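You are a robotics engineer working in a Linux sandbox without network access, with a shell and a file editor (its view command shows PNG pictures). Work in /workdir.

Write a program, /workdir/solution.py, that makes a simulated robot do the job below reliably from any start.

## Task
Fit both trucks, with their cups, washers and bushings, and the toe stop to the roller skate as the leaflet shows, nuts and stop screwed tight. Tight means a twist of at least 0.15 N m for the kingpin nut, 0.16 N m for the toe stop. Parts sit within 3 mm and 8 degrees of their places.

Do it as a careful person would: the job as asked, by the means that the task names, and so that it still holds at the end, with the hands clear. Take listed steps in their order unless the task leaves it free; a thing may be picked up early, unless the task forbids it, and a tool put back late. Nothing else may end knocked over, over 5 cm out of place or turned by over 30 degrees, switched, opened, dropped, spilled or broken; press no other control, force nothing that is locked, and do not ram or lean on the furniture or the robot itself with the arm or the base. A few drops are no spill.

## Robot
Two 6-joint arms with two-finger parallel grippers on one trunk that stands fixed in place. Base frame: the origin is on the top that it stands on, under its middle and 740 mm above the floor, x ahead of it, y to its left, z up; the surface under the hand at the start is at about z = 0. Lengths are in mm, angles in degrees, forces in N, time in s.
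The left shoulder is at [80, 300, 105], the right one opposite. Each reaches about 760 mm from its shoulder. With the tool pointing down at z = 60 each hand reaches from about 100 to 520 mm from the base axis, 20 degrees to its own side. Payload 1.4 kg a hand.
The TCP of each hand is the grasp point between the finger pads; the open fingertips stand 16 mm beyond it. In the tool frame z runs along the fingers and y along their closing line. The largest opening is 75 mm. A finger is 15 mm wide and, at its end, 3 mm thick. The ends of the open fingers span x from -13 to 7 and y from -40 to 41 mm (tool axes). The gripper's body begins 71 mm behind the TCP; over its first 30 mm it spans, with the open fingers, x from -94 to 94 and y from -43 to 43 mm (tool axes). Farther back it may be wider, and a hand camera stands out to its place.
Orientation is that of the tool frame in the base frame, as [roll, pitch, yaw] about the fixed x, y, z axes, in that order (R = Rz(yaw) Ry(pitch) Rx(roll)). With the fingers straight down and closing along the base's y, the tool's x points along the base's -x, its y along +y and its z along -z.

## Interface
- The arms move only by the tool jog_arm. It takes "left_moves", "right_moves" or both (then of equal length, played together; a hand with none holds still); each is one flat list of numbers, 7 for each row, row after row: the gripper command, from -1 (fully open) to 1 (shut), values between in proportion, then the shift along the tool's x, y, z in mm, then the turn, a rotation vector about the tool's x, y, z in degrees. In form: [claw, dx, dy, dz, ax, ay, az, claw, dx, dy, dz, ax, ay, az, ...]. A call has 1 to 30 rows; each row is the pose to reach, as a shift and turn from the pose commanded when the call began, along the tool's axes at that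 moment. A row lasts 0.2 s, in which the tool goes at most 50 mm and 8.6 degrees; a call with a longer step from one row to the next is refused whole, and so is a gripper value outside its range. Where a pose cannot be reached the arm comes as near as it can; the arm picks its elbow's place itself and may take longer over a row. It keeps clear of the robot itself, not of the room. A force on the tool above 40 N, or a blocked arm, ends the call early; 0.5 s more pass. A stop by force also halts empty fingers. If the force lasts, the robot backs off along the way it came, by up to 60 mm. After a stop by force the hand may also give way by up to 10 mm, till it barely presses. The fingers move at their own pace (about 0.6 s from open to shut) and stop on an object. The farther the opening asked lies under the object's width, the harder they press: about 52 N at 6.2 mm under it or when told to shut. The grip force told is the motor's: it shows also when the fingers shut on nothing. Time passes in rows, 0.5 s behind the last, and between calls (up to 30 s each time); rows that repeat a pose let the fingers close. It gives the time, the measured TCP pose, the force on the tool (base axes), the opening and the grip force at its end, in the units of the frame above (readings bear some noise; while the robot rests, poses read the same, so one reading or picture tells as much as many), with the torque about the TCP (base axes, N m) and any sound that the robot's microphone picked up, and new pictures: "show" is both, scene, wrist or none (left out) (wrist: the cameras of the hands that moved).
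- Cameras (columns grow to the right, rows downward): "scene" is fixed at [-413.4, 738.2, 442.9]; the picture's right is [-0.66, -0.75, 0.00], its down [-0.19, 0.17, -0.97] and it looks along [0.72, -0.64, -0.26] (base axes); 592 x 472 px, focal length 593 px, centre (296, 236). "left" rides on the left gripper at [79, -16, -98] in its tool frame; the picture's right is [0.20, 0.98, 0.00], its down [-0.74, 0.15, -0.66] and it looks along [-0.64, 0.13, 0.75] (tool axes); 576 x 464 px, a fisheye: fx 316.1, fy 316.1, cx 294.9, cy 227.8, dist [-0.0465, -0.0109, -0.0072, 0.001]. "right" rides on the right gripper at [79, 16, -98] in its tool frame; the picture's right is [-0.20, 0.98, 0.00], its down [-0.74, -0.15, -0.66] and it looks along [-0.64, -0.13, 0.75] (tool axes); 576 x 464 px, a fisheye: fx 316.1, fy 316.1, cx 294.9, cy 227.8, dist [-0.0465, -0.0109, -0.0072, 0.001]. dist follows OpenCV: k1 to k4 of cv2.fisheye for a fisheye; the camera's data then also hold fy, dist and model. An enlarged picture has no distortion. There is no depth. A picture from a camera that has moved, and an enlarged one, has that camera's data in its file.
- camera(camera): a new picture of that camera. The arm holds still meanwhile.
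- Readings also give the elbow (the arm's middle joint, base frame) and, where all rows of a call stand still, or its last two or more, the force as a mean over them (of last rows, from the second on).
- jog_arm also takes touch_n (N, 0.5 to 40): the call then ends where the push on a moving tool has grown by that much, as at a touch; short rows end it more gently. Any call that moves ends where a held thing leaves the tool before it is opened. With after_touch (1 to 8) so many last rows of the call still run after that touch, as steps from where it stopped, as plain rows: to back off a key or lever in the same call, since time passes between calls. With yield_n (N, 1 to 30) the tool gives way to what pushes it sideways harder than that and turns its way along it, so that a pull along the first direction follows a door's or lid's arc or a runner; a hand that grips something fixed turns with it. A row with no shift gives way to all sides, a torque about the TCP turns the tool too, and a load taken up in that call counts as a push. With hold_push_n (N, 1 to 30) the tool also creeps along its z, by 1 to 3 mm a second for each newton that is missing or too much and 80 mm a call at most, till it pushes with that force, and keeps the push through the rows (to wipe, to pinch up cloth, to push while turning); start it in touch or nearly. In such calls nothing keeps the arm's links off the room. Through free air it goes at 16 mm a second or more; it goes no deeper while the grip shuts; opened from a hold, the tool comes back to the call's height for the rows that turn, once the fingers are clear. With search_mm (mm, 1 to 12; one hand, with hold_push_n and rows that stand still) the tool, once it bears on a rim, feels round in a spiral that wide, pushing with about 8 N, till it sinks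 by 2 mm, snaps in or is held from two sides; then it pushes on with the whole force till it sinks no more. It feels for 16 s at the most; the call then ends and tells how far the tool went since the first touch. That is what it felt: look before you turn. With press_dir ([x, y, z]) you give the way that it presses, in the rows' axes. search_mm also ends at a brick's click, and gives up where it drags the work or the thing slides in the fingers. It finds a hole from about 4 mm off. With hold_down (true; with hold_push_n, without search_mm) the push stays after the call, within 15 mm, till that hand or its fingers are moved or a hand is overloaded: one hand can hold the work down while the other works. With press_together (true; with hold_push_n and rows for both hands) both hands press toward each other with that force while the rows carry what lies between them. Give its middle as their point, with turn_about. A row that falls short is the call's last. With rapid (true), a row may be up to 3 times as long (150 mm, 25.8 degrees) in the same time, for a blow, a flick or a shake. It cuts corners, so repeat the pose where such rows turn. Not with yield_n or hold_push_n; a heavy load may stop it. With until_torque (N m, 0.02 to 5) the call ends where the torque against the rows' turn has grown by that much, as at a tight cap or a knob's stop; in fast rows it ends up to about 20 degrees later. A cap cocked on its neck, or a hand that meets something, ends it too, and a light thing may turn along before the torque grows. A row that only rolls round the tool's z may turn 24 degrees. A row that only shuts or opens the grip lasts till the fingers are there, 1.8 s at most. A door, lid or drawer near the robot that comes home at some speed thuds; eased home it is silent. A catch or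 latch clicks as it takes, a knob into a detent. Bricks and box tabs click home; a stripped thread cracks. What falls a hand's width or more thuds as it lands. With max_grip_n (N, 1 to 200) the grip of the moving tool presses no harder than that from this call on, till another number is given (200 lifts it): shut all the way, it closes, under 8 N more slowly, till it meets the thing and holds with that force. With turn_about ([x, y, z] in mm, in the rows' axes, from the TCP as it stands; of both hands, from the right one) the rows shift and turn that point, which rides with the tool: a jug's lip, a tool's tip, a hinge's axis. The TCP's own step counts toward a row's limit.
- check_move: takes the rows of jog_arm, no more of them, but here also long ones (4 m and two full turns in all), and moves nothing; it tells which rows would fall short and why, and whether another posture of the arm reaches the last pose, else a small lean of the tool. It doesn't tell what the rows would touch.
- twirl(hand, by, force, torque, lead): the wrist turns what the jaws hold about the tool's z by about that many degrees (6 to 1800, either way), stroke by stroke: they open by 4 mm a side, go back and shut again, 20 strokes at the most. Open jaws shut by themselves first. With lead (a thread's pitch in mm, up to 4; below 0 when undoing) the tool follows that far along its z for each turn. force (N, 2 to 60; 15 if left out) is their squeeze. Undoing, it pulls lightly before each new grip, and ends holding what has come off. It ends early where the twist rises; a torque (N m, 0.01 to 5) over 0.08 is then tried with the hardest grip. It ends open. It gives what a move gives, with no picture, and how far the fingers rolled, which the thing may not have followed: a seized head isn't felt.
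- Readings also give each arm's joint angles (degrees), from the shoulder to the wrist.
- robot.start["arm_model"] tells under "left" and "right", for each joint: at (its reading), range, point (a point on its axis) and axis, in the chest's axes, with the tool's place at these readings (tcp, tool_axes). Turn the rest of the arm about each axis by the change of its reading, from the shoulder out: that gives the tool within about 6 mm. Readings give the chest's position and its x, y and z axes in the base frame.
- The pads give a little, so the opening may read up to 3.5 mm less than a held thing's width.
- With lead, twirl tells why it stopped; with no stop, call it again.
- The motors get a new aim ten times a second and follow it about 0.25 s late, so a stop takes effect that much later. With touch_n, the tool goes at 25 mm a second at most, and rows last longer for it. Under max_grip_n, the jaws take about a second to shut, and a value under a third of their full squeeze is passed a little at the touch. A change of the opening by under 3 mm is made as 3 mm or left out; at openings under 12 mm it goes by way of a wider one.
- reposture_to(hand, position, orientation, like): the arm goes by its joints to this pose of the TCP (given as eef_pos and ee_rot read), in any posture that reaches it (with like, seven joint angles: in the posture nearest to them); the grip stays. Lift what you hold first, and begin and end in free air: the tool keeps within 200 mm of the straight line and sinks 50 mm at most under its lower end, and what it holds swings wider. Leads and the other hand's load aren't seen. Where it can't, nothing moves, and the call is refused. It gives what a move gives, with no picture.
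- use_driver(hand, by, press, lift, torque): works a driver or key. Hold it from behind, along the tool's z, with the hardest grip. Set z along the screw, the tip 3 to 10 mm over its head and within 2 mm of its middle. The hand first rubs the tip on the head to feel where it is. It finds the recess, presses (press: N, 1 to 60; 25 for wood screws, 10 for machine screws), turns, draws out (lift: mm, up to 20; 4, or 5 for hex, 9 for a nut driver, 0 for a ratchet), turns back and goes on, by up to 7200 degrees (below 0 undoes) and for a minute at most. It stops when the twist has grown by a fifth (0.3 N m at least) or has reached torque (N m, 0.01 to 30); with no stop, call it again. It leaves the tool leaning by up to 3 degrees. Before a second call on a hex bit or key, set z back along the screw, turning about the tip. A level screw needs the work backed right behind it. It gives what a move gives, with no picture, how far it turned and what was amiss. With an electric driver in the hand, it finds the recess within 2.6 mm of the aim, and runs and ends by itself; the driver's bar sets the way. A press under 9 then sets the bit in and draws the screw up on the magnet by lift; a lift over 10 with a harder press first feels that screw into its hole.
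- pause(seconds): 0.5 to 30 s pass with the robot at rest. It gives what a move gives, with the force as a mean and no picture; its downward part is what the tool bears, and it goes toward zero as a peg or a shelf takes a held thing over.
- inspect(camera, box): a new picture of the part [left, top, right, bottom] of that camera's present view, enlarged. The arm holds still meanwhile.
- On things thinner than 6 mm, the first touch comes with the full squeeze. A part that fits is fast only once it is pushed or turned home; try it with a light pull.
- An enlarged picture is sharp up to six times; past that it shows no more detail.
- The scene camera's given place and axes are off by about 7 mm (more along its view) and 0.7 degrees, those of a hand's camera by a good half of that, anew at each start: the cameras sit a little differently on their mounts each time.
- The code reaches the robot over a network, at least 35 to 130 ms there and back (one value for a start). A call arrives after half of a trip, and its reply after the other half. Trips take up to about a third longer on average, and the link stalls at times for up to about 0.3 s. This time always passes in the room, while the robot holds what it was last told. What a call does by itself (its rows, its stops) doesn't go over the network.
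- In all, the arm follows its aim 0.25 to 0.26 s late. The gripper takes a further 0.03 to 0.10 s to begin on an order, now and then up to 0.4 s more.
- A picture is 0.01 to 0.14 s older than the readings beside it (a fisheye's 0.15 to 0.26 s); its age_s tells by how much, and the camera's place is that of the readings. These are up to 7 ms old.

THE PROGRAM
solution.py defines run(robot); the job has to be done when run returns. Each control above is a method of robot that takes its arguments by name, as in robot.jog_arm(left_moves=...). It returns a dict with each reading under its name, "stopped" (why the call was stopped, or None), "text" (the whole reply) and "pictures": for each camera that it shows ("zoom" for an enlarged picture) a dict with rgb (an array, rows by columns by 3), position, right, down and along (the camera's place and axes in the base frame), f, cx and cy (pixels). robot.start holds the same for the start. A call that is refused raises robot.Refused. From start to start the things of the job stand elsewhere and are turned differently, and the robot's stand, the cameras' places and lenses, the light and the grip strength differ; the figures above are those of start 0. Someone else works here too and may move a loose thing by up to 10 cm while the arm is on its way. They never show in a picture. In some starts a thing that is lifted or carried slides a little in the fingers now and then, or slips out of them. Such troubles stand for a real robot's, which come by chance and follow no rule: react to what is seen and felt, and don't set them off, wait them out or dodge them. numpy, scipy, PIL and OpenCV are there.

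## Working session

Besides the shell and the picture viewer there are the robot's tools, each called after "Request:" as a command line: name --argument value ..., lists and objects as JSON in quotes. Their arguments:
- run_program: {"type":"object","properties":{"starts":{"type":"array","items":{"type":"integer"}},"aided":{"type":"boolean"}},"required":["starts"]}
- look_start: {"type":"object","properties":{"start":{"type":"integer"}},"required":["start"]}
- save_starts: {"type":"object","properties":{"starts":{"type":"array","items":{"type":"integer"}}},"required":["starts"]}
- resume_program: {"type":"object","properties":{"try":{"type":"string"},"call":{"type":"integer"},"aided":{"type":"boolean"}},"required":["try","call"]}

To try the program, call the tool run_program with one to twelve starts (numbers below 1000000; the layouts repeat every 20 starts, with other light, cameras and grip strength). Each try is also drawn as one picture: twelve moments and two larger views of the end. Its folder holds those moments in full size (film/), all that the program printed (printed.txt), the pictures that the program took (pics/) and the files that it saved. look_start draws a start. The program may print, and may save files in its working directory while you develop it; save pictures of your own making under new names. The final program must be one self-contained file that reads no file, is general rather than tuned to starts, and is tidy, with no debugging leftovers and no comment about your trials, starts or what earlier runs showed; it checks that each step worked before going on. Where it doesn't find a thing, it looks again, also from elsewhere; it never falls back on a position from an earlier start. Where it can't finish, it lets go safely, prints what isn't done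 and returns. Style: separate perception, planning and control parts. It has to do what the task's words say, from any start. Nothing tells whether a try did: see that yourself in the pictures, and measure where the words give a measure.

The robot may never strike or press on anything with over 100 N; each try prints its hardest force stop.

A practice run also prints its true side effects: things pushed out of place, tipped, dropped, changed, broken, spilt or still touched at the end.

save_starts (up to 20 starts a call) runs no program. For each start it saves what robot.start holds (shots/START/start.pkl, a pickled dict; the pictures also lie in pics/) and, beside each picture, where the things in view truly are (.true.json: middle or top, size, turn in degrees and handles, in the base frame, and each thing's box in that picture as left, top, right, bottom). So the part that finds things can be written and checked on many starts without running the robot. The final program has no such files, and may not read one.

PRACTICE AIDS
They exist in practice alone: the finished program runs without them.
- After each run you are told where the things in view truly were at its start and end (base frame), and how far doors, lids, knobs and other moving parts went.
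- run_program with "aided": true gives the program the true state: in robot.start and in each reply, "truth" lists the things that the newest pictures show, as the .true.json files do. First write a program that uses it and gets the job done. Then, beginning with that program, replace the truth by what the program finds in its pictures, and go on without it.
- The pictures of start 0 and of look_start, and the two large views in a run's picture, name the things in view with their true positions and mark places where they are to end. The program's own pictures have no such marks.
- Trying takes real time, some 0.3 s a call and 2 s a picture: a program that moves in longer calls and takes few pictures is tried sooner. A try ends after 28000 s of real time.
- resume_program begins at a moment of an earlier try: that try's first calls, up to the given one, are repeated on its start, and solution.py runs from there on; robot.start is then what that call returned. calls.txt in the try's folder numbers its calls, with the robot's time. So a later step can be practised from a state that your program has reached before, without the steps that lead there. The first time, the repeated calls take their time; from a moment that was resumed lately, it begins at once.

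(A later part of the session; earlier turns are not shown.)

Request:
run_program --starts '[37,21,27,22]' --aided true

```text
start 37: the program ran to its end; ended at 1922 s after 1187 calls; force stops 0; side effects: none; picture: runs/014_start37/film.png
truly, at the start (base frame, mm): pivot cup middle [253.0, 368.0, 7.0], turned -4.0 degrees; cushion washer middle [223.0, 263.0, 23.0], turned -90.0 degrees; yellow bushing middle [209.0, 207.0, 18.0], turned -93.0 degrees; skate truck middle [374.0, 365.0, 21.0], turned -137.0 degrees; cushion washer middle [223.0, 318.0, 23.0], turned -90.0 degrees; pivot cup middle [257.0, 204.0, 20.0], turned 176.0 degrees; cushion washer middle [223.0, -227.0, 23.0], turned -90.0 degrees; yellow bushing middle [373.0, -328.0, 10.0], turned 0.0 degrees; skate truck middle [363.0, -227.0, 32.0], turned -90.0 degrees; yellow bushing middle [309.0, -289.0, 18.0], turned -43.0 degrees; cushion washer middle [223.0, -282.0, 23.0], turned -90.0 degrees; kingpin nut middle [225.0, 22.0, 18.0], turned -121.0 degrees; kingpin nut middle [178.0, -14.0, 11.0], turned 45.0 degrees; toe stop middle [125.0, -155.0, 19.0], turned -8.0 degrees; right wheel of the rear truck middle [408.0, 324.0, 40.0], turned to -20.0 degrees (shut 0.0, open 360.0); right wheel of the front truck middle [418.0, -238.0, 42.0], turned to -0.0 degrees (shut 0.0, open 360.0)
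truly, at the end (base frame, mm): pivot cup middle [315.0, -47.0, 211.0], turned -91.0 degrees; yellow bushing middle [317.0, -11.0, 215.0], turned -153.0 degrees; skate truck middle [319.0, 69.0, 223.0], turned 87.0 degrees; yellow bushing middle [319.0, 58.0, 215.0], turned 85.0 degrees; cushion washer middle [317.0, -12.0, 208.0], turned 166.0 degrees; pivot cup middle [320.0, 92.0, 211.0], turned 32.0 degrees; cushion washer middle [318.0, 57.0, 208.0], turned -32.0 degrees; yellow bushing middle [318.0, -12.0, 232.0], turned -166.0 degrees; skate truck middle [317.0, -24.0, 223.0], turned -97.0 degrees; yellow bushing middle [319.0, 57.0, 232.0], turned -46.0 degrees; cushion washer middle [318.0, -11.0, 240.0], turned -78.0 degrees; kingpin nut middle [319.0, 57.0, 246.0], turned -87.0 degrees; kingpin nut middle [317.0, -11.0, 246.0], turned -82.0 degrees; toe stop middle [125.0, -155.0, 19.0], turned -8.0 degrees; left wheel of the front truck middle [261.0, -28.0, 233.0], turned to -1.4 degrees (shut 0.0, open 360.0); right wheel of the front truck middle [370.0, -42.0, 233.0], turned to -1.4 degrees (shut 0.0, open 360.0)
truly, parts that move: right wheel of the rear truck turns from 0 (shut) to 360 (open) degrees: -20 at the start, -20 to -12.1 on the way, -12.3 at the end; right wheel of the front truck turns from 0 (shut) to 360 (open) degrees: -0 at the start, -1.4 to -0 on the way, -1.4 at the end; left wheel of the front truck turns from 0 (shut) to 360 (open) degrees: -0 at the start, -1.4 to -0 on the way, -1.4 at the end; left wheel of the rear truck turns from 0 (shut) to 360 (open) degrees: -0.3 at the start, -0.3 to 4.9 on the way, 4.7 at the end
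Fitting the rear cup: the rear cup doesn't sit right.
Fitting the rear cup: the rear cup doesn't go on.
Fitting the rear cup: the left arm was stopped: out of reach.
Fitting the rear cup: the left arm was stopped: out of reach.
Fitting the rear cup: the rear cup doesn't go on.
Fitting the rear lower washer: the rear lower washer doesn't go on.
Fitting the rear lower bushing: the left arm was stopped: out of reach.
Fitting the rear upper bushing: a bushing was moved.
Fitting the rear nut: the rear nut doesn't get tight.
Fitting the front nut: the front nut doesn't get tight.
Fitting the front nut: the front nut couldn't be turned: stopped in row 7 (right hand): the held thing left the tool; the commanded pose is now the measured one.
Fitting the front nut: the front nut couldn't be turned: stopped in row 16 (right hand): the held thing left the tool; the commanded pose is now the measured one.
Fitting the front nut: the front nut couldn't be turned: stopped in row 10 (right hand): the held thing left the tool; the commanded pose is now the measured one.

start 21: the program ran to its end; ended at 901 s after 701 calls; force stops 0; side effects: none; picture: runs/014_start21/film.png
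truly, at the start (base frame, mm): pivot cup middle [259.0, 50.0, 20.0], turned 34.0 degrees; cushion washer middle [223.0, 163.0, 23.0], turned -90.0 degrees; yellow bushing middle [228.0, 92.0, 18.0], turned 147.0 degrees; skate truck middle [367.0, 247.0, 22.0], turned 63.0 degrees; yellow bushing middle [283.0, 257.0, 12.0], turned -39.0 degrees; pivot cup middle [221.0, -20.0, 20.0], turned 149.0 degrees; cushion washer middle [223.0, -327.0, 23.0], turned -90.0 degrees; yellow bushing middle [229.0, -84.0, 18.0], turned 115.0 degrees; skate truck middle [335.0, -432.0, 21.0], turned 36.0 degrees; yellow bushing middle [271.0, -407.0, 18.0], turned 104.0 degrees; cushion washer middle [223.0, -382.0, 23.0], turned -90.0 degrees; kingpin nut middle [178.0, 52.0, 11.0], turned -39.0 degrees; kingpin nut middle [285.0, 108.0, 18.0], turned -133.0 degrees; toe stop middle [210.0, -179.0, 31.0], turned -100.0 degrees; left wheel of the rear truck middle [417.0, 227.0, 40.0], turned to 2.3 degrees (shut 0.0, open 360.0); right wheel of the rear truck middle [322.0, 281.0, 28.0], turned to 3.6 degrees (shut 0.0, open 360.0)
truly, at the end (base frame, mm): pivot cup middle [213.0, 281.0, 7.0], turned -45.0 degrees; cushion washer middle [223.0, 163.0, 23.0], turned -90.0 degrees; yellow bushing middle [228.0, 92.0, 18.0], turned 147.0 degrees; skate truck middle [367.0, 247.0, 22.0], turned 63.0 degrees; yellow bushing middle [283.0, 257.0, 12.0], turned -42.0 degrees; cushion washer middle [223.0, 218.0, 23.0], turned -90.0 degrees; pivot cup middle [309.0, 174.0, 20.0], turned 86.0 degrees; cushion washer middle [223.0, -327.0, 23.0], turned -90.0 degrees; yellow bushing middle [229.0, -84.0, 18.0], turned 115.0 degrees; skate truck middle [335.0, -432.0, 21.0], turned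 36.0 degrees; yellow bushing middle [271.0, -407.0, 18.0], turned 104.0 degrees; cushion washer middle [223.0, -382.0, 23.0], turned -90.0 degrees; kingpin nut middle [178.0, 52.0, 11.0], turned -37.0 degrees; kingpin nut middle [285.0, 108.0, 18.0], turned -133.0 degrees; toe stop middle [210.0, -179.0, 31.0], turned -100.0 degrees; right wheel of the front truck middle [305.0, -387.0, 40.0], turned to -23.2 degrees (shut 0.0, open 360.0)
truly, parts that move: left wheel of the rear truck turns from 0 (shut) to 360 (open) degrees: 2.3 at the start, 2.3 to 2.3 on the way, 2.3 at the end; right wheel of the rear truck turns from 0 (shut) to 360 (open) degrees: 3.6 at the start, 3.5 to 3.6 on the way, 3.5 at the end; right wheel of the front truck turns from 0 (shut) to 360 (open) degrees: -23.2 at the start, -23.2 to -23.2 on the way, -23.2 at the end; left wheel of the front truck turns from 0 (shut) to 360 (open) degrees: -7 at the start, -7 to -7 on the way, -7 at the end
Fitting the rear cup: a cup was moved.
Fitting the rear cup: a cup was moved.
Fitting the rear cup: the rear cup doesn't go on.
Fitting the rear cup: the rear cup doesn't go on.
Fitting the rear cup: the left arm was stopped: out of reach.
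Fitting the rear cup: the left arm was stopped: stopped in row 5 (left hand): the held thing left the tool; the commanded pose is now the measured one.
Fitting the rear cup: the rear cup doesn't go on.
Fitting the rear cup: the rear cup doesn't go on.
Stopping, as the rear cup couldn't be fitted.
Not done: rear cup, front cup, rear lower washer, front lower washer, rear lower bushing, front lower bushing, rear truck, front truck, rear upper bushing, front upper bushing, rear upper washer, front upper washer, rear nut, front nut, toe stop.

start 27: the program ran to its end; ended at 858 s after 612 calls; force stops 0; side effects: none; picture: runs/014_start27/film.png
truly, at the start (base frame, mm): pivot cup middle [251.0, 269.0, 20.0], turned 79.0 degrees; cushion washer middle [223.0, 363.0, 23.0], turned -90.0 degrees; yellow bushing middle [239.0, 308.0, 18.0], turned 112.0 degrees; skate truck middle [371.0, 423.0, 26.0], turned 83.0 degrees; yellow bushing middle [291.0, 472.0, 10.0], turned -16.0 degrees; cushion washer middle [223.0, 418.0, 23.0], turned -90.0 degrees; pivot cup middle [191.0, -68.0, 20.0], turned 32.0 degrees; cushion washer middle [223.0, -127.0, 23.0], turned -90.0 degrees; yellow bushing middle [169.0, 41.0, 10.0], turned 80.0 degrees; skate truck middle [391.0, -176.0, 26.0], turned -87.0 degrees; yellow bushing middle [478.0, -120.0, 6.0], turned -107.0 degrees; cushion washer middle [223.0, -182.0, 23.0], turned -90.0 degrees; kingpin nut middle [175.0, 96.0, 10.0], turned -81.0 degrees; toe stop middle [280.0, -139.0, 31.0], turned 135.0 degrees; left wheel of the rear truck middle [426.0, 421.0, 39.0], turned to -1.0 degrees (shut 0.0, open 360.0); right wheel of the front truck middle [446.0, -180.0, 39.0], turned to -7.5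 degrees (shut 0.0, open 360.0)
truly, at the end (base frame, mm): pivot cup middle [317.0, 193.0, 216.0], turned 64.0 degrees; cushion washer middle [223.0, 363.0, 23.0], turned -90.0 degrees; yellow bushing middle [239.0, 308.0, 18.0], turned 112.0 degrees; skate truck middle [371.0, 423.0, 26.0], turned 83.0 degrees; yellow bushing middle [291.0, 472.0, 10.0], turned -16.0 degrees; cushion washer middle [223.0, 418.0, 23.0], turned -90.0 degrees; pivot cup middle [348.0, -280.0, 8.0], turned -133.0 degrees; cushion washer middle [223.0, -127.0, 23.0], turned -90.0 degrees; yellow bushing middle [169.0, 41.0, 10.0], turned 80.0 degrees; skate truck middle [391.0, -176.0, 26.0], turned -87.0 degrees; yellow bushing middle [478.0, -120.0, 6.0], turned -107.0 degrees; cushion washer middle [223.0, -182.0, 23.0], turned -90.0 degrees; kingpin nut middle [209.0, 202.0, 18.0], turned 85.0 degrees; toe stop middle [280.0, -139.0, 31.0], turned 135.0 degrees; right wheel of the rear truck middle [317.0, 435.0, 39.0], turned to -1.0 degrees (shut 0.0, open 360.0); left wheel of the rear truck middle [426.0, 421.0, 39.0], turned to -1.0 degrees (shut 0.0, open 360.0)
truly, parts that move: left wheel of the rear truck turns from 0 (shut) to 360 (open) degrees: -1 at the start, -1 to -1 on the way, -1 at the end; right wheel of the front truck turns from 0 (shut) to 360 (open) degrees: -7.5 at the start, -7.5 to -7.5 on the way, -7.5 at the end; left wheel of the front truck turns from 0 (shut) to 360 (open) degrees: -7.4 at the start, -7.4 to -7.4 on the way, -7.4 at the end; right wheel of the rear truck turns from 0 (shut) to 360 (open) degrees: -1 at the start, -1 to -1 on the way, -1 at the end
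Fitting the rear cup: the rear cup doesn't go on.
Fitting the front cup: no cup can be reached.
Fitting the front cup: the front cup doesn't go on.
Fitting the front cup: the front cup doesn't go on.
Fitting the front cup: the front cup doesn't go on.
Fitting the front cup: the front cup doesn't go on.
Fitting the front cup: the front cup doesn't go on.
Fitting the front cup: the front cup doesn't go on.
Fitting the front cup: the front cup doesn't go on.
Stopping, as the front cup couldn't be fitted.
Not done: front cup, rear lower washer, front lower washer, rear lower bushing, front lower bushing, rear truck, front truck, rear upper bushing, front upper bushing, rear upper washer, front upper washer, rear nut, front nut, toe stop.

start 22: the program ran to its end; ended at 931 s after 649 calls; force stops 0; side effects: none; picture: runs/014_start22/film.png
truly, at the start (base frame, mm): pivot cup middle [273.0, 96.0, 20.0], turned 69.0 degrees; cushion washer middle [273.0, 263.0, 23.0], turned -90.0 degrees; yellow bushing middle [275.0, 218.0, 18.0], turned 66.0 degrees; skate truck middle [413.0, 253.0, 32.0], turned 90.0 degrees; yellow bushing middle [328.0, 339.0, 18.0], turned 39.0 degrees; cushion washer middle [273.0, 318.0, 23.0], turned -90.0 degrees; pivot cup middle [285.0, -95.0, 20.0], turned -113.0 degrees; cushion washer middle [273.0, -227.0, 23.0], turned -90.0 degrees; yellow bushing middle [426.0, -349.0, 6.0], turned 151.0 degrees; skate truck middle [413.0, -227.0, 32.0], turned -90.0 degrees; yellow bushing middle [219.0, -263.0, 10.0], turned 102.0 degrees; cushion washer middle [273.0, -282.0, 23.0], turned -90.0 degrees; kingpin nut middle [240.0, 44.0, 18.0], turned -85.0 degrees; kingpin nut middle [258.0, 158.0, 18.0],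 turned -23.0 degrees; toe stop middle [261.0, -34.0, 31.0], turned 54.0 degrees; right wheel of the rear truck middle [358.0, 264.0, 42.0], turned to -0.0 degrees (shut 0.0, open 360.0)
truly, at the end (base frame, mm): pivot cup middle [368.0, 94.0, 216.0], turned 53.0 degrees; cushion washer middle [273.0, 263.0, 23.0], turned -90.0 degrees; yellow bushing middle [275.0, 218.0, 18.0], turned 66.0 degrees; skate truck middle [413.0, 253.0, 32.0], turned 90.0 degrees; yellow bushing middle [328.0, 339.0, 18.0], turned 39.0 degrees; cushion washer middle [273.0, 318.0, 23.0], turned -90.0 degrees; pivot cup middle [461.0, -379.0, 8.0], turned -105.0 degrees; cushion washer middle [273.0, -227.0, 23.0], turned -90.0 degrees; yellow bushing middle [426.0, -349.0, 6.0], turned 151.0 degrees; skate truck middle [413.0, -227.0, 32.0], turned -90.0 degrees; yellow bushing middle [219.0, -263.0, 10.0], turned 102.0 degrees; cushion washer middle [273.0, -282.0, 23.0], turned -90.0 degrees; kingpin nut middle [240.0, 44.0, 18.0], turned -85.0 degrees; kingpin nut middle [258.0, 158.0, 18.0], turned -23.0 degrees; toe stop middle [261.0, -34.0, 31.0], turned 54.0 degrees; right wheel of the rear truck middle [358.0, 264.0, 42.0], turned to -0.0 degrees (shut 0.0, open 360.0)
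truly, parts that move: right wheel of the rear truck turns from 0 (shut) to 360 (open) degrees: -0 at the start, -0 to -0 on the way, -0 at the end; left wheel of the front truck turns from 0 (shut) to 360 (open) degrees: -0 at the start, -0 to -0 on the way, -0 at the end; right wheel of the front truck turns from 0 (shut) to 360 (open) degrees: -0 at the start, -0 to -0 on the way, -0 at the end
Fitting the front cup: the front cup doesn't go on.
Fitting the front cup: the front cup doesn't go on.
Fitting the front cup: the front cup doesn't go on.
Fitting the front cup: the front cup doesn't go on.
Fitting the front cup: the front cup doesn't go on.
Fitting the front cup: the front cup doesn't go on.
Fitting the front cup: the front cup doesn't go on.
Fitting the front cup: the front cup doesn't go on.
Stopping, as the front cup couldn't be fitted.
Not done: front cup, rear lower washer, front lower washer, rear lower bushing, front lower bushing, rear truck, front truck, rear upper bushing, front upper bushing, rear upper washer, front upper washer, rear nut, front nut, toe stop.
```

```bash
cd /workdir && ls && wc -l src/*.py && cat src/j_job.py
```

```text
dev
env.py
mk.sh
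mont.py
nn.sh
old
pics
res8.pkl
runs
shots
skate.pkl
skate2.pkl
solution.py
src
start0
t1.py
t2.py
t3.py
truckviews.pkl
x2.py
x3.py
x4.py
   254 src/a_geometry.py
   123 src/b_shapes.py
   257 src/c_robot.py
   296 src/d_fit.py
   147 src/e_world.py
   141 src/e_x_spot.py
   104 src/f_space.py
   286 src/g_plan.py
   123 src/h_rig.py
   135 src/i_scout.py
   300 src/j_job.py
  2166 total


SQUEEZE = {CUP: 25, WASHER: 25, BUSHING: 20, TRUCK: 200, NUT: 200, STOP: 25}
PITCH, TIGHT = 1.25, 0.2


class Fitter:
    """Takes parts, brings them to the skate and screws them on."""

    def __init__(self, robot):
        self.world = World(robot.start)
        self.planner = Planner(self.world)
        self.rig = Rig(robot, self.world, self.planner)
        self.scout = Scout(self.world, self.planner, self.rig)
        self.hold = Hold()

    def approach(self, hold, opening=None):
        """Brings the hand to LIFT over a hold, and has a look."""
        arm, T = hold.arm, hold.pose @ hold.grip.pose
        postures = arm.solve(np.array([raised(T, LIFT, way_out(T)), T]))
        self.rig.make_way(arm, postures)
        self.rig.travel(arm, postures[0], opening)
        arm.lag = np.zeros(6)
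        self.scout.look(arm)

    def pick(self, part, hold):
        arm, rig, grip = hold.arm, self.rig, hold.grip
        part.frame.T, self.hold = hold.pose, hold
        self.approach(hold, hold.opening)
        for high, low, pace in ((LIFT, 20, 14), (20, 0, 4)):
            self.scout.confirm(arm, part, high == LIFT)
            part.frame.T = nearest_twin(part.kind, part.frame.T, hold.pose)
            T = part.frame.T @ grip.pose
            if not self.planner.still_free(hold, part, T):
                raise Trouble(f"something is in the way of a {part.kind.name}")
            rig.slide(arm, T, high, low, pace, way_out(T))
            rig.trim(arm, raised(T, low, way_out(T)), 1.0)
        rig.grip(arm, 0, max_grip_n=SQUEEZE[part.kind])
        part.attach(arm.tool)
        arm.held, part.frame.T[1, 3] = part, inverse(grip.pose)[1, 3]
        self.check_grip(arm)
        rig.slide(arm, T, 0, 20, 7, way_out(T))
        rig.slide(arm, T, 20, LIFT, 16, way_out(T))
        self.check_grip(arm)

    def check_grip(self, arm):
        if not -5 < arm.gap - self.hold.grip.width < 2.5:
            raise Trouble(f"the {arm.name} hand doesn't hold a {arm.held.kind.name} as it should")

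    def let_go(self, arm, opening):
        part, arm.held = arm.held, None
        part.attach(None)
        self.rig.grip(arm, opening)
        return part

    def put_down(self, hold):
        arm, part, T = hold.arm, hold.arm.held, hold.pose @ hold.grip.pose
        self.approach(hold)
        self.check_grip(arm)
        lowest = [(place_beads(P, part.kind.beads)[:, 2] - part.kind.beads[:, 3]).min() for P in (hold.pose, T @ part.frame.T)]
        T = raised(T, max(lowest[0] - lowest[1], 0))
        self.rig.slide(arm, T, LIFT, 12, 14, way_out(T))
        self.rig.trim(arm, raised(T, 12, way_out(T)), 1.5)
        self.rig.slide(arm, T, 12, -0.5, 3, way_out(T))
        self.let_go(arm, hold.opening).frame.T = hold.pose
        self.rig.slide(arm, T, 0, LIFT, 10, way_out(T))
        self.scout.look(arm)
        self.scout.confirm(arm, part, True)

    def fetch(self, seat):
        """Takes up a part in a grip that suits its seat, if need be after laying it down otherwise."""
        kind, world = seat.kind, self.world
        for _ in range(4):
            self.scout.search(lambda: world.missing(kind) <= 0, 6)
            if not self.scout.search(lambda: world.loose(kind), 14):
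                raise Trouble(f"no {kind.name} is to be found")
            parts = sorted(world.loose(kind), key=lambda part: norm(part.centre - seat.pose[:3, 3]))
            if norm(parts[0].centre - seat.pose[:3, 3]) < 50:
                parts = parts[:1]
            elif kind is TRUCK:
                parts = [max(parts, key=lambda part: part.centre[1] * seat.pose[1, 3])]
            part, hold = self.planner.fetching(parts, seat)
            if not hold:
                self.scout.lose(part)
                raise Trouble(f"no {kind.name} can be reached")
            self.pick(part, hold)
            if hold.then.grip is None:
                return hold.arm
            self.put_down(hold.then)
        raise Trouble(f"a {kind.name} can't be turned the right way")

    def measure(self, arms, part, seat, sweep_mm):
        """Fits a part in the hand or on the skate; gives the best share of its edges that a camera confirms."""
        middle = (part.centre + (*seat.pose[:2, 3], SKATE[2, 3] + 12)) / 2
        views = {arm: self.rig.close_up(arm, middle, 70 if part.kind is TRUCK else 48) for arm in arms}
        if part.frame.parent:
            R = block_diag(*[part.frame.T[:3, :3]] * 2)
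            part.frame.expect(part.frame.T, R.T @ np.diag(np.square([3, 6, 3, 2, 1, 2])) @ R)
        else:
            part.doubt(3, 2, 1, 2.5)
        before, support = part.frame.T, max(self.world.find_at_skate(part, views, sweep_mm))
        if support < 0.2:
            part.frame.T = before
        return support

    def watch(self, arm, seat, T):
        """Brings the other hand's camera to where it sees this one work at a seat; gives the arms that see it."""
        other = self.world.other(arm)
        postures = arm.solve(raised(T, np.array([[seat.release], [seat.entry + 15]])))
        spots = seat.at(seat.entry + 6)[:3, 3] + [7 * heading(a) + EZ * z for a in range(0, 360, 60) for z in (-18, -2)]
        scene = [entry for entry in self.world.scene() if other.tool not in entry[1].chain()]
        for _ in range(3):
            q = self.planner.watching(other, postures, scene, spots, spots.mean(0) - arm.camera.world[:3, 3])
            with contextlib.suppress(Trouble):
                if q is not None:
                    self.rig.travel(other, q, WIDE_OPEN)
                    return [arm, other]
        return [arm]

    @staticmethod
    def seated_tool(part, seat, near):
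        """The tool's pose, as near to a given one as may be, at which the part that it holds is in its seat."""
        return nearest_twin(part.kind, seat.pose, near @ part.frame.T) @ inverse(part.frame.T)

    @staticmethod
    def offset(part, seat):
        """How far a part is beside its seat, and how far over it."""
        return norm((part.centre - seat.pose[:3, 3])[:2]), part.centre[2] - seat.pose[2, 3]

    def enter(self, arms, seat, T):
        """Lines the held part up by sight and lowers it onto its pin or into its hole; gives the seated tool pose."""
        arm, part, rig = arms[0], arms[0].held, self.rig
        inside = max(seat.release, seat.entry - 7)
        for _ in range(3):
            for look in range(6):
                self.check_grip(arm)
                if self.measure(arms, part, seat, 0 if look else 6) < 0.2 and self.measure(arms, part, seat, 12) < 0.2:
                    raise Trouble(f"the {seat.name} isn't to be seen in the hand")
                T = self.seated_tool(part, seat, T)
                if look and self.offset(part, seat)[0] < 0.55 + 0.05 * look and part.axis[2] > 0.998:
                    break
                if not self.planner.fits_at(arm, seat, T):
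                    raise Trouble(f"the {seat.name} has slipped in the hand")
                rig.settle(arm, raised(T, seat.entry + 3))
            rig.slide(arm, T, seat.entry + 3, inside, 2)
            self.check_grip(arm)
            self.measure(arms, part, seat, 7)
            beside, over = self.offset(part, seat)
            if beside < 3 and over < seat.entry - 2.5:
                return T, inside
            rig.slide(arm, T, inside, seat.entry + 10)
        raise Trouble(f"the {seat.name} doesn't go on")

    def place(self, arm, seat):
        part, rig, width = arm.held, self.rig, self.hold.grip.width
        plan = self.planner.placing(arm, inverse(part.frame.T), width, seat, 3) or self.hold.then
        T = plan.pose @ inverse(part.frame.T)
        rig.travel(arm, arm.solve(raised(T, seat.entry + 15)))
        arm.lag = np.zeros(6)
        rig.settle(arm, raised(T, seat.entry + 10))
        arms = self.watch(arm, seat, T)
        T, height = self.enter(arms, seat, T)
        if part.kind is TRUCK:
            rig.slide(arm, T, height, 16, 3)
            for _ in range(3):
                self.measure(arms, part, seat, 0)
                T, height = self.seated_tool(part, seat, T), 16
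                if norm((apply(part.frame.world, PIVOT) - apply(seat.pose, PIVOT))[:2]) < 1:
                    break
                rig.trim(arm, raised(T, height), 0.3)
        if height > seat.release:
            rig.slide(arm, T, height, seat.release, 3)
        if seat.threaded:
            arms = [arm]
            rig.make_way(arm, arm.q)
            angle = self.planner.swing(arm, seat, T, width + 7)[0][len(BEARINGS) // 2]
            rig.follow(arm, self.arc(arm, seat, raised(T, seat.release + 1), np.arange(0, max(angle, 0) + 1, 6)))
            T = turn(-EZ * max(angle, 0), seat.pose[:3, 3]) @ T
        self.let_go(arm, width + 7)
        part.frame.T = nearest_twin(part.kind, seat.at((seat.release + 3) * seat.threaded), part.frame.T)
        rig.slide(arm, T, seat.release, seat.entry + 15, 8)
        self.check_seat(arms, part, seat)

    def check_seat(self, arms, part, seat):
        """Marks a part that was let go as seated, if it is seen there."""
        if self.measure(arms, part, seat, 3) < 0.2 and self.measure(arms, part, seat, 14) < 0.2:
            self.scout.lose(part)
            raise Trouble(f"the {seat.name} isn't in its place")
        beside, over = self.offset(part, seat)
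        if beside > 3 or over > (2.8 if part.kind in (CUP, TRUCK) else seat.entry - 2):
            raise Trouble(f"the {seat.name} doesn't sit right")
        part.seat = seat

    @staticmethod
    def arc(arm, seat, T, angles):
        """Postures that take the tool clockwise round a seat."""
        return list(arm.solve(np.array([turn(-EZ * angle, seat.pose[:3, 3]) @ T for angle in angles])))

    def stroke(self, arm, seat, T, angle, feeling):
        """Opens, goes back to the pose T, grips and turns; gives how far it turned before the twist stopped it."""
        eased = 0.5 - 0.5 * np.cos(np.linspace(0.5, np.pi - 0.5, 8)) / np.cos(0.5)

        def turned():
            return -rotvec(arm.tool.T[:3, :3] @ T[:3, :3].T)[2]

        back, opening = self.arc(arm, seat, T, turned() * eased[::-1]), 2 * seat.kind.radius + 13
        if feeling:
            stop = self.rig.play(arm, back, opening, rapid=True) or self.rig.play(
                arm, self.arc(arm, seat, T, np.linspace(0, angle, 16)), 0, until_torque=TIGHT, max_grip_n=SQUEEZE[seat.kind])
        else:
            stop = self.rig.play(arm, back + self.arc(arm, seat, T, angle * eased), [opening] * 8 + [0] * 8,
                                 rapid=True, max_grip_n=SQUEEZE[seat.kind])
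        if (stop and "torque" not in stop) or abs(arm.gap + 1 - 2 * seat.kind.radius) > 4:
            raise Trouble(f"the {seat.name} couldn't be turned: {stop or 'the fingers missed it'}")
        return turned() if stop else np.inf

    def tighten(self, part):
        """Screws a part down in quick strokes, then in slow ones until two in a row meet the twist asked for."""
        seat, rig = part.seat, self.rig
        angle, arm, T = self.planner.screwing(seat)
        if angle < 30:
            raise Trouble(f"there is no room to turn the {seat.name}")
        height = self.offset(part, seat)[1]
        rig.make_way(arm, self.arc(arm, seat, raised(T, height), np.linspace(0, angle, 5)))
        rig.travel(arm, arm.solve(raised(T, height + 30)), 2 * seat.kind.radius + 13)
        arm.lag, stops, former = np.zeros(6), [], np.inf
        self.measure([arm], part, seat, 3)
        rig.slide(arm, T, height + 30, height, 8)
        while len(stops) < 2 or max(stops[-2:]) == np.inf:
            self.measure([arm], part, seat, 2)
            height = max(self.offset(part, seat)[1], -1)
            if height > former - 0.5 or len(stops) > 10:
                raise Trouble(f"the {seat.name} doesn't get tight")
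            advance = PITCH * angle / 360
            count = min(int((height - 1) / advance), 8)
            former = height if count > 5 else np.inf
            for _ in range(count):
                height -= advance
                self.stroke(arm, seat, raised(T, height), angle, False)
                if abs(arm.torque[2]) > 0.28:
                    break
            if count < 8:
                stops.append(self.stroke(arm, seat, raised(T, height), angle, True))
            part.frame.T = nearest_twin(part.kind, seat.at(height), part.frame.T)
        rig.grip(arm, 2 * seat.kind.radius + 13, 1)
        rig.slide(arm, arm.tool.T, 0, 35, 8)
        self.measure([arm], part, seat, 2)
        if self.offset(part, seat)[1] > 2.5:
            raise Trouble(f"the {seat.name} jams before it is down")

    def recover(self):
        """Puts down what is held, or gives it up for lost, and lifts the hands clear."""
        for arm in self.world.arms:
            part = arm.held
            if part and (arm.gap < self.hold.grip.width - 5 and arm.gap < 2 or arm.tool.T[2, 3] < 55):
                self.scout.lose(self.let_go(arm, self.hold.opening))
            elif not part and arm.opening == 0:
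                self.rig.grip(arm, arm.gap + 10)
            with contextlib.suppress(Trouble):
                self.rig.rise(arm)
        for arm in self.world.arms:
            if arm.held:
                leaves = (self.planner.leaving(arm, arm.held, self.hold.grip, T) for T in self.planner.rests(arm.held)[:60])
                self.put_down(min(filter(None, leaves), default=self.hold))

    def fit(self, seat):
        """Does one step of the leaflet, with fresh attempts after troubles."""
        for attempt in range(8):
            try:
                if attempt:
                    self.recover()
                if not any(part.seat is seat for part in self.world.parts):
                    self.place(self.fetch(seat), seat)
                if seat.threaded:
                    self.tighten(next(part for part in self.world.parts if part.seat is seat))
                return
            except Trouble as trouble:
                print(f"Fitting the {seat.name}: {trouble}.")
        raise Trouble(f"the {seat.name} couldn't be fitted")

    def withdraw(self):
        with contextlib.suppress(Trouble):
            self.recover()
        for arm in 2 * self.world.arms:
            with contextlib.suppress(Trouble):
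                self.rig.make_way(arm, arm.q)


def run(robot):
    fitter, steps = Fitter(robot), seats()
    try:
        fitter.scout.find_board(robot.start)
        fitter.scout.search(lambda: all(fitter.world.missing(kind) <= 0 for kind in KIT), 14)
        while steps:
            fitter.fit(steps[0])
            steps.pop(0)
    except Trouble as trouble:
        print(f"Stopping, as {trouble}.")
    fitter.withdraw()
    print("Not done: " + ", ".join(seat.name for seat in steps) + "." if steps else "All parts are fitted and tight.")
```

```bash
cd /workdir && cat src/h_rig.py src/i_scout.py
```

```text
# ======================================================================================
# Control
# ======================================================================================

class Trouble(Exception):
    """A step didn't work."""


class Rig:
    """Moves the arms and takes pictures."""

    RUN_UP = np.array([1.0, 0, 0, 0, 1.5, 1.5])

    def __init__(self, robot, world, planner):
        self.robot, self.world, self.planner = robot, world, planner

    def play(self, arm, postures, opening=None, **options):
        """Commands one posture a row; gives the reason for a stop, if there was one."""
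        openings = np.minimum(np.broadcast_to(arm.opening if opening is None else opening, len(postures)), WIDE_OPEN)
        postures, arm.opening = np.array(postures), openings[-1]
        while len(postures):
            poses = forward(arm.side, postures[:30])
            twists = to_twist(inverse(arm.goal) @ poses)
            count = int(np.cumprod(norm(twists[:, :3]) < 165).sum())
            rows = np.c_[1 - 2 * openings[:count] / WIDE_OPEN, twists[:count, 3:], twists[:count, :3]]
            reply = self.robot.jog_arm(**{arm.name + "_moves": rows.ravel().tolist()}, **options)
            for step in np.diff([backward(arm.side, arm.goal), *postures[:count]], axis=0):
                arm.backlash = np.clip(arm.backlash + step / 0.35, -1, 1)
            for each in self.world.arms:
                each.read(reply)
            if reply["stopped"]:
                arm.goal = forward(arm.side, arm.q)
                return reply["stopped"]
            arm.goal, postures, openings = poses[count - 1], postures[count:], openings[count:]
            if "out of reach" in reply["text"] and np.abs(backward(arm.side, arm.goal) - arm.q).max() > 2.5:
                self.restart(arm, reply)
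                return "out of reach"
        return None

    def restart(self, arm, reply):
        """Makes the commanded pose the measured one."""
        arm.goal = forward(arm.side, arm.q)
        with contextlib.suppress(self.robot.Refused):
            arm.read(self.robot.reposture_to(hand=arm.name, position=reply[arm.name + "_eef_pos"],
                                             orientation=reply[arm.name + "_ee_rot"]))

    @staticmethod
    def glide(arm, start, end):
        """Postures from start to end that begin and end gently and keep to the limits of a row."""
        for count in itertools.count(1):
            share = 0.5 - 0.5 * np.cos(np.linspace(0.4, np.pi - 0.4, count + 1)) / np.cos(0.4)
            postures = start + (end - start) * share[:, None]
            poses = forward(arm.side, postures)
            steps = to_twist(inverse(poses[:-1]) @ poses[1:])
            if norm(steps[:, :3]).max() < 8.2 and norm(steps[:, 3:]).max() < 46:
                return list(postures[1:])

    def follow(self, arm, waypoints, opening=None, **options):
        if slack(np.array(waypoints)).min() < -3:
            raise Trouble(f"the {arm.name} arm doesn't reach that far")
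        waypoints = [backward(arm.side, arm.goal), *np.clip(waypoints, JOINT_LOW + 0.2, JOINT_HIGH - 0.2)]
        stop = self.play(arm, sum((self.glide(arm, a, b) for a, b in zip(waypoints, waypoints[1:])), []),
                         opening, **options)
        if stop:
            raise Trouble(f"the {arm.name} arm was stopped: {stop}")

    def travel(self, arm, q, opening=None):
        """Goes to a posture, round whatever is in the way."""
        space = self.planner.space(arm, max(arm.gap, opening or 0), other=self.world.other(arm).q, wary=True)
        route = space.route(arm.q, q) if slack(q) > 0 else None
        if route is None:
            raise Trouble(f"the {arm.name} arm has no way to go")
        self.follow(arm, route + [q], opening)

    def settle(self, arm, T, above=8.0):
        """Brings the tool to a pose by the same run-up each time, so that friction and backlash repeat."""
        high, middle, low = arm.solve(np.array([raised(T, share * above) for share in (1, 0.4, 0)])) + arm.lag
        self.follow(arm, [high - self.RUN_UP] * 2 + [high] * 2 + [middle, low, low])
        arm.lag = np.clip(low - arm.q, -3, 3)

    def trim(self, arm, T, tolerance=0.8):
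        """Commands beyond a pose by as much as the tool stays short of it."""
        for _ in range(2):
            if norm((arm.tool.T - T)[:3, 3]) > tolerance:
                arm.lag = np.clip(backward(arm.side, arm.goal) - arm.q, -3, 3)
                self.follow(arm, [arm.solve(T) + arm.lag])

    def slide(self, arm, T, start, end, pace=4.0, way=EZ):
        """Moves straight between two heights over a pose, `pace` mm a row."""
        heights = np.linspace(start, end, int(abs(end - start) / pace) + 2)[1:]
        self.follow(arm, arm.solve(raised(T, heights[:, None], way)) + arm.lag)

    def rise(self, arm):
        """Lifts the hand until it is clear of the table and the skate, or as far as it goes."""
        heights, T, arm.lag = np.arange(0, 101, 10), arm.tool.T, np.zeros(6)
        poses = raised(T, heights[:, None])
        reached = np.cumprod(slack(arm.solve(poses)) > 1) > 0
        gaps = np.where(reached, self.planner.space(arm, wary=True).hand_clearance(poses, 10.0), -np.inf)
        if gaps.argmax():
            self.slide(arm, T, 0, heights[gaps.argmax()], 8)

    def make_way(self, arm, postures):
        """Parks the other arm clear of these postures."""
        other = self.world.other(arm)
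        parked = self.planner.parking(other, np.vstack([postures, arm.q]))
        if norm(other.q - parked) > 6:
            self.travel(other, parked)

    def grip(self, arm, opening, rows=3, **options):
        self.follow(arm, [backward(arm.side, arm.goal)] * rows, opening, **options)

    def picture(self, arm):
        return Picture(self.robot.camera(camera=arm.name)["pictures"][arm.name], arm.camera, arm.cast)

    def close_up(self, arm, centre, radius):
        """An enlarged picture of a sphere."""
        sight = apply(inverse(arm.camera.world), centre)
        half = np.clip(arm.lens.focal[0] * radius / norm(sight), 40, 200)
        middle = np.clip(arm.lens.pixels(sight), half, arm.lens.size - half)
        corners = [int(v) for v in (*(middle - half), *(middle + half))]
        return Picture(self.robot.inspect(camera=arm.name, box=corners)["pictures"]["zoom"], arm.camera, arm.cast)


GROUND = np.stack(np.meshgrid(np.arange(-400, 361, 20), np.arange(-560, 561, 20), 15.0), -1).reshape(-1, 3)
PAINTS = {"pink": (STOP,), "yellow": (BUSHING,), "steel": (CUP, WASHER)}


class Scout:
    """Looks for the board and the parts. `interest` tells where on the GROUND it still pays to look."""

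    def __init__(self, world, planner, rig):
        self.world, self.planner, self.rig = world, planner, rig
        self.interest = np.exp(-norm(np.maximum(np.abs(GROUND[:, :2]) - MAT_HALF - 20, 0)) / 50)
        self.dismissed = []

    def find_board(self, start):
        world, rig = self.world, self.rig
        nominal = {arm: arm.camera.T for arm in world.arms}
        for arm in world.arms:
            world.find_mount(arm, [Picture(start["pictures"][arm.name], arm.camera)], nominal[arm])
        for swing in (0, 12, -12):
            for arm in world.arms:
                rig.follow(arm, [OVERVIEW + (swing, 0, 0, 0, 0, 0)] * 2)
            pictures = {arm: rig.picture(arm) for arm in world.arms}
            if world.find_board(pictures) > 300:
                break
        else:
            raise Trouble("the board isn't to be seen")
        for arm, picture in pictures.items():
            world.find_cast(arm, picture)
            world.find_mount(arm, [rig.close_up(arm, arm.tool.T[:3, 3], 50), picture], nominal[arm])
            world.find_hand(arm, picture)
            world.find_cast(arm, picture)
        for arm, picture in pictures.items():
            self.notice(arm, picture)

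    def look(self, arm):
        picture = self.rig.picture(arm)
        self.world.find_hand(arm, picture)
        self.notice(arm, picture)

    def search(self, found, views):
        """Looks round from up to so many places until found()."""
        for _ in range(views):
            if found():
                break
            options = [(*self.planner.searching(arm, GROUND, self.interest), arm) for arm in self.world.arms]
            q, gain, arm = max(options, key=lambda option: option[1])
            if gain > 0:
                with contextlib.suppress(Trouble):
                    self.rig.travel(arm, q, WIDE_OPEN)
                    self.look(arm)
        return found()

    def suspect(self, place, spread_mm):
        self.interest = np.maximum(self.interest, np.exp(-norm((GROUND - place)[:, :2]) / spread_mm))

    def lose(self, part):
        self.suspect(part.centre, 120)
        self.world.parts.remove(part)
        self.dismissed = []

    def notice(self, arm, picture):
        """Strikes off the parts that a picture shows to be gone, and looks closely at what is new in it."""
        world, spotter = self.world, Spotter(self.world, picture)
        if spotter.gone:
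            for part in spotter.gone:
                self.lose(part)
            spotter = Spotter(world, picture)
        self.interest *= 1 - 0.9 * world.view_quality(arm, [arm.camera.world], GROUND)[0]
        if world.missing(WASHER) > 0:
            self.check_pegs(arm)
        for paint, kinds in PAINTS.items():
            if paint == "steel" and world.missing(*kinds) > 0:
                spotter = Spotter(world, picture)
            for place, area in spotter.spots(paint):
                if any(part.covers(place) for part in world.parts):
                    continue
                axle, share = spotter.axle(place) if paint == "pink" else (None, 0)
                if share > 0.62:
                    view = self.rig.close_up(arm, axle[:3, 3], 100)
                    self.adopt(view, place, *identify_truck(world.scene(), view, axle))
                elif area < (2200 if paint == "pink" else 1100) and self.worth_a_look(place, kinds):
                    view = self.rig.close_up(arm, place, 45)
                    self.adopt(view, place, *identify_round(world.scene(), view, place, kinds))

    def worth_a_look(self, place, kinds):
        looks = sum(norm(place - other) < 20 for other in self.dismissed)
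        return looks < 1 and self.world.missing(*kinds) > 0 if CUP in kinds else looks < 4

    def check_pegs(self, arm):
        places = np.array(WASHER_PEGS)[:, :3, 3] + EZ * 23.2
        for place, quality in zip(places, self.world.view_quality(arm, [arm.camera.world], places)[0]):
            if quality > 0.3 and not any(part.covers(place) for part in self.world.parts):
                if self.worth_a_look(place, PAINTS["steel"]):
                    view = self.rig.close_up(arm, place, 35)
                    self.adopt(view, place, *best_match(self.world.scene(), view, [Part(WASHER, shift(place))], 8, (2, 2, 4, 1)))

    def adopt(self, view, place, part, support):
        if support < 0.42:
            self.dismissed.append(place)
            if part.kind not in PAINTS["steel"]:
                self.suspect(place, 30)
            return
        for other in self.world.loose(*KIT):
            if norm(other.centre - part.centre) < 12 or (other.kind is part.kind and other.covers(part.centre)):
                self.world.parts.remove(other)
        self.world.parts.append(part)
        self.classify(part, view)

    def classify(self, part, view):
        if part.kind in (NUT, BUSHING):
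            part.facets.append(facets(self.world.scene(), view, part))
            self.world.sort_rings()

    def confirm(self, arm, part, afresh):
        """Fits a loose part from close by; raises Trouble if it isn't what and where it was thought to be."""
        world, kind, before = self.world, part.kind, part.frame.T
        if part not in world.parts:
            raise Trouble(f"a {kind.name} was moved")
        view = self.rig.close_up(arm, part.centre, 90 if kind is TRUCK else kind.radius + 24)
        part.doubt(*((3, 3, 4, 2) if kind is TRUCK else (1.5, 1.5, 4, 1)))
        support = world.find_part(part, [view], 8)
        if afresh and kind is not WASHER and part.centre[2] < 60:
            scene = world.scene(part)
            other, rival = (identify_truck(scene, view, part.frame.T @ shift(AXLE[:3, 3])) if kind is TRUCK else
                            identify_round(scene, view, part.centre, [kind]))
            if rival > max(support + 0.04, 0.42):
                part.frame.T, support = nearest_twin(kind, other.frame.T, before), rival
        if support < 0.25:
            self.lose(part)
            raise Trouble(f"a {kind.name} was moved")
        self.classify(part, view)
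        change = to_twist(inverse(before) @ part.frame.T)
        if part.kind is not kind or norm(change[:3]) > 8 or norm(change[3:]) > 8:
            raise Trouble(f"a {kind.name} lies otherwise than it seemed")
```

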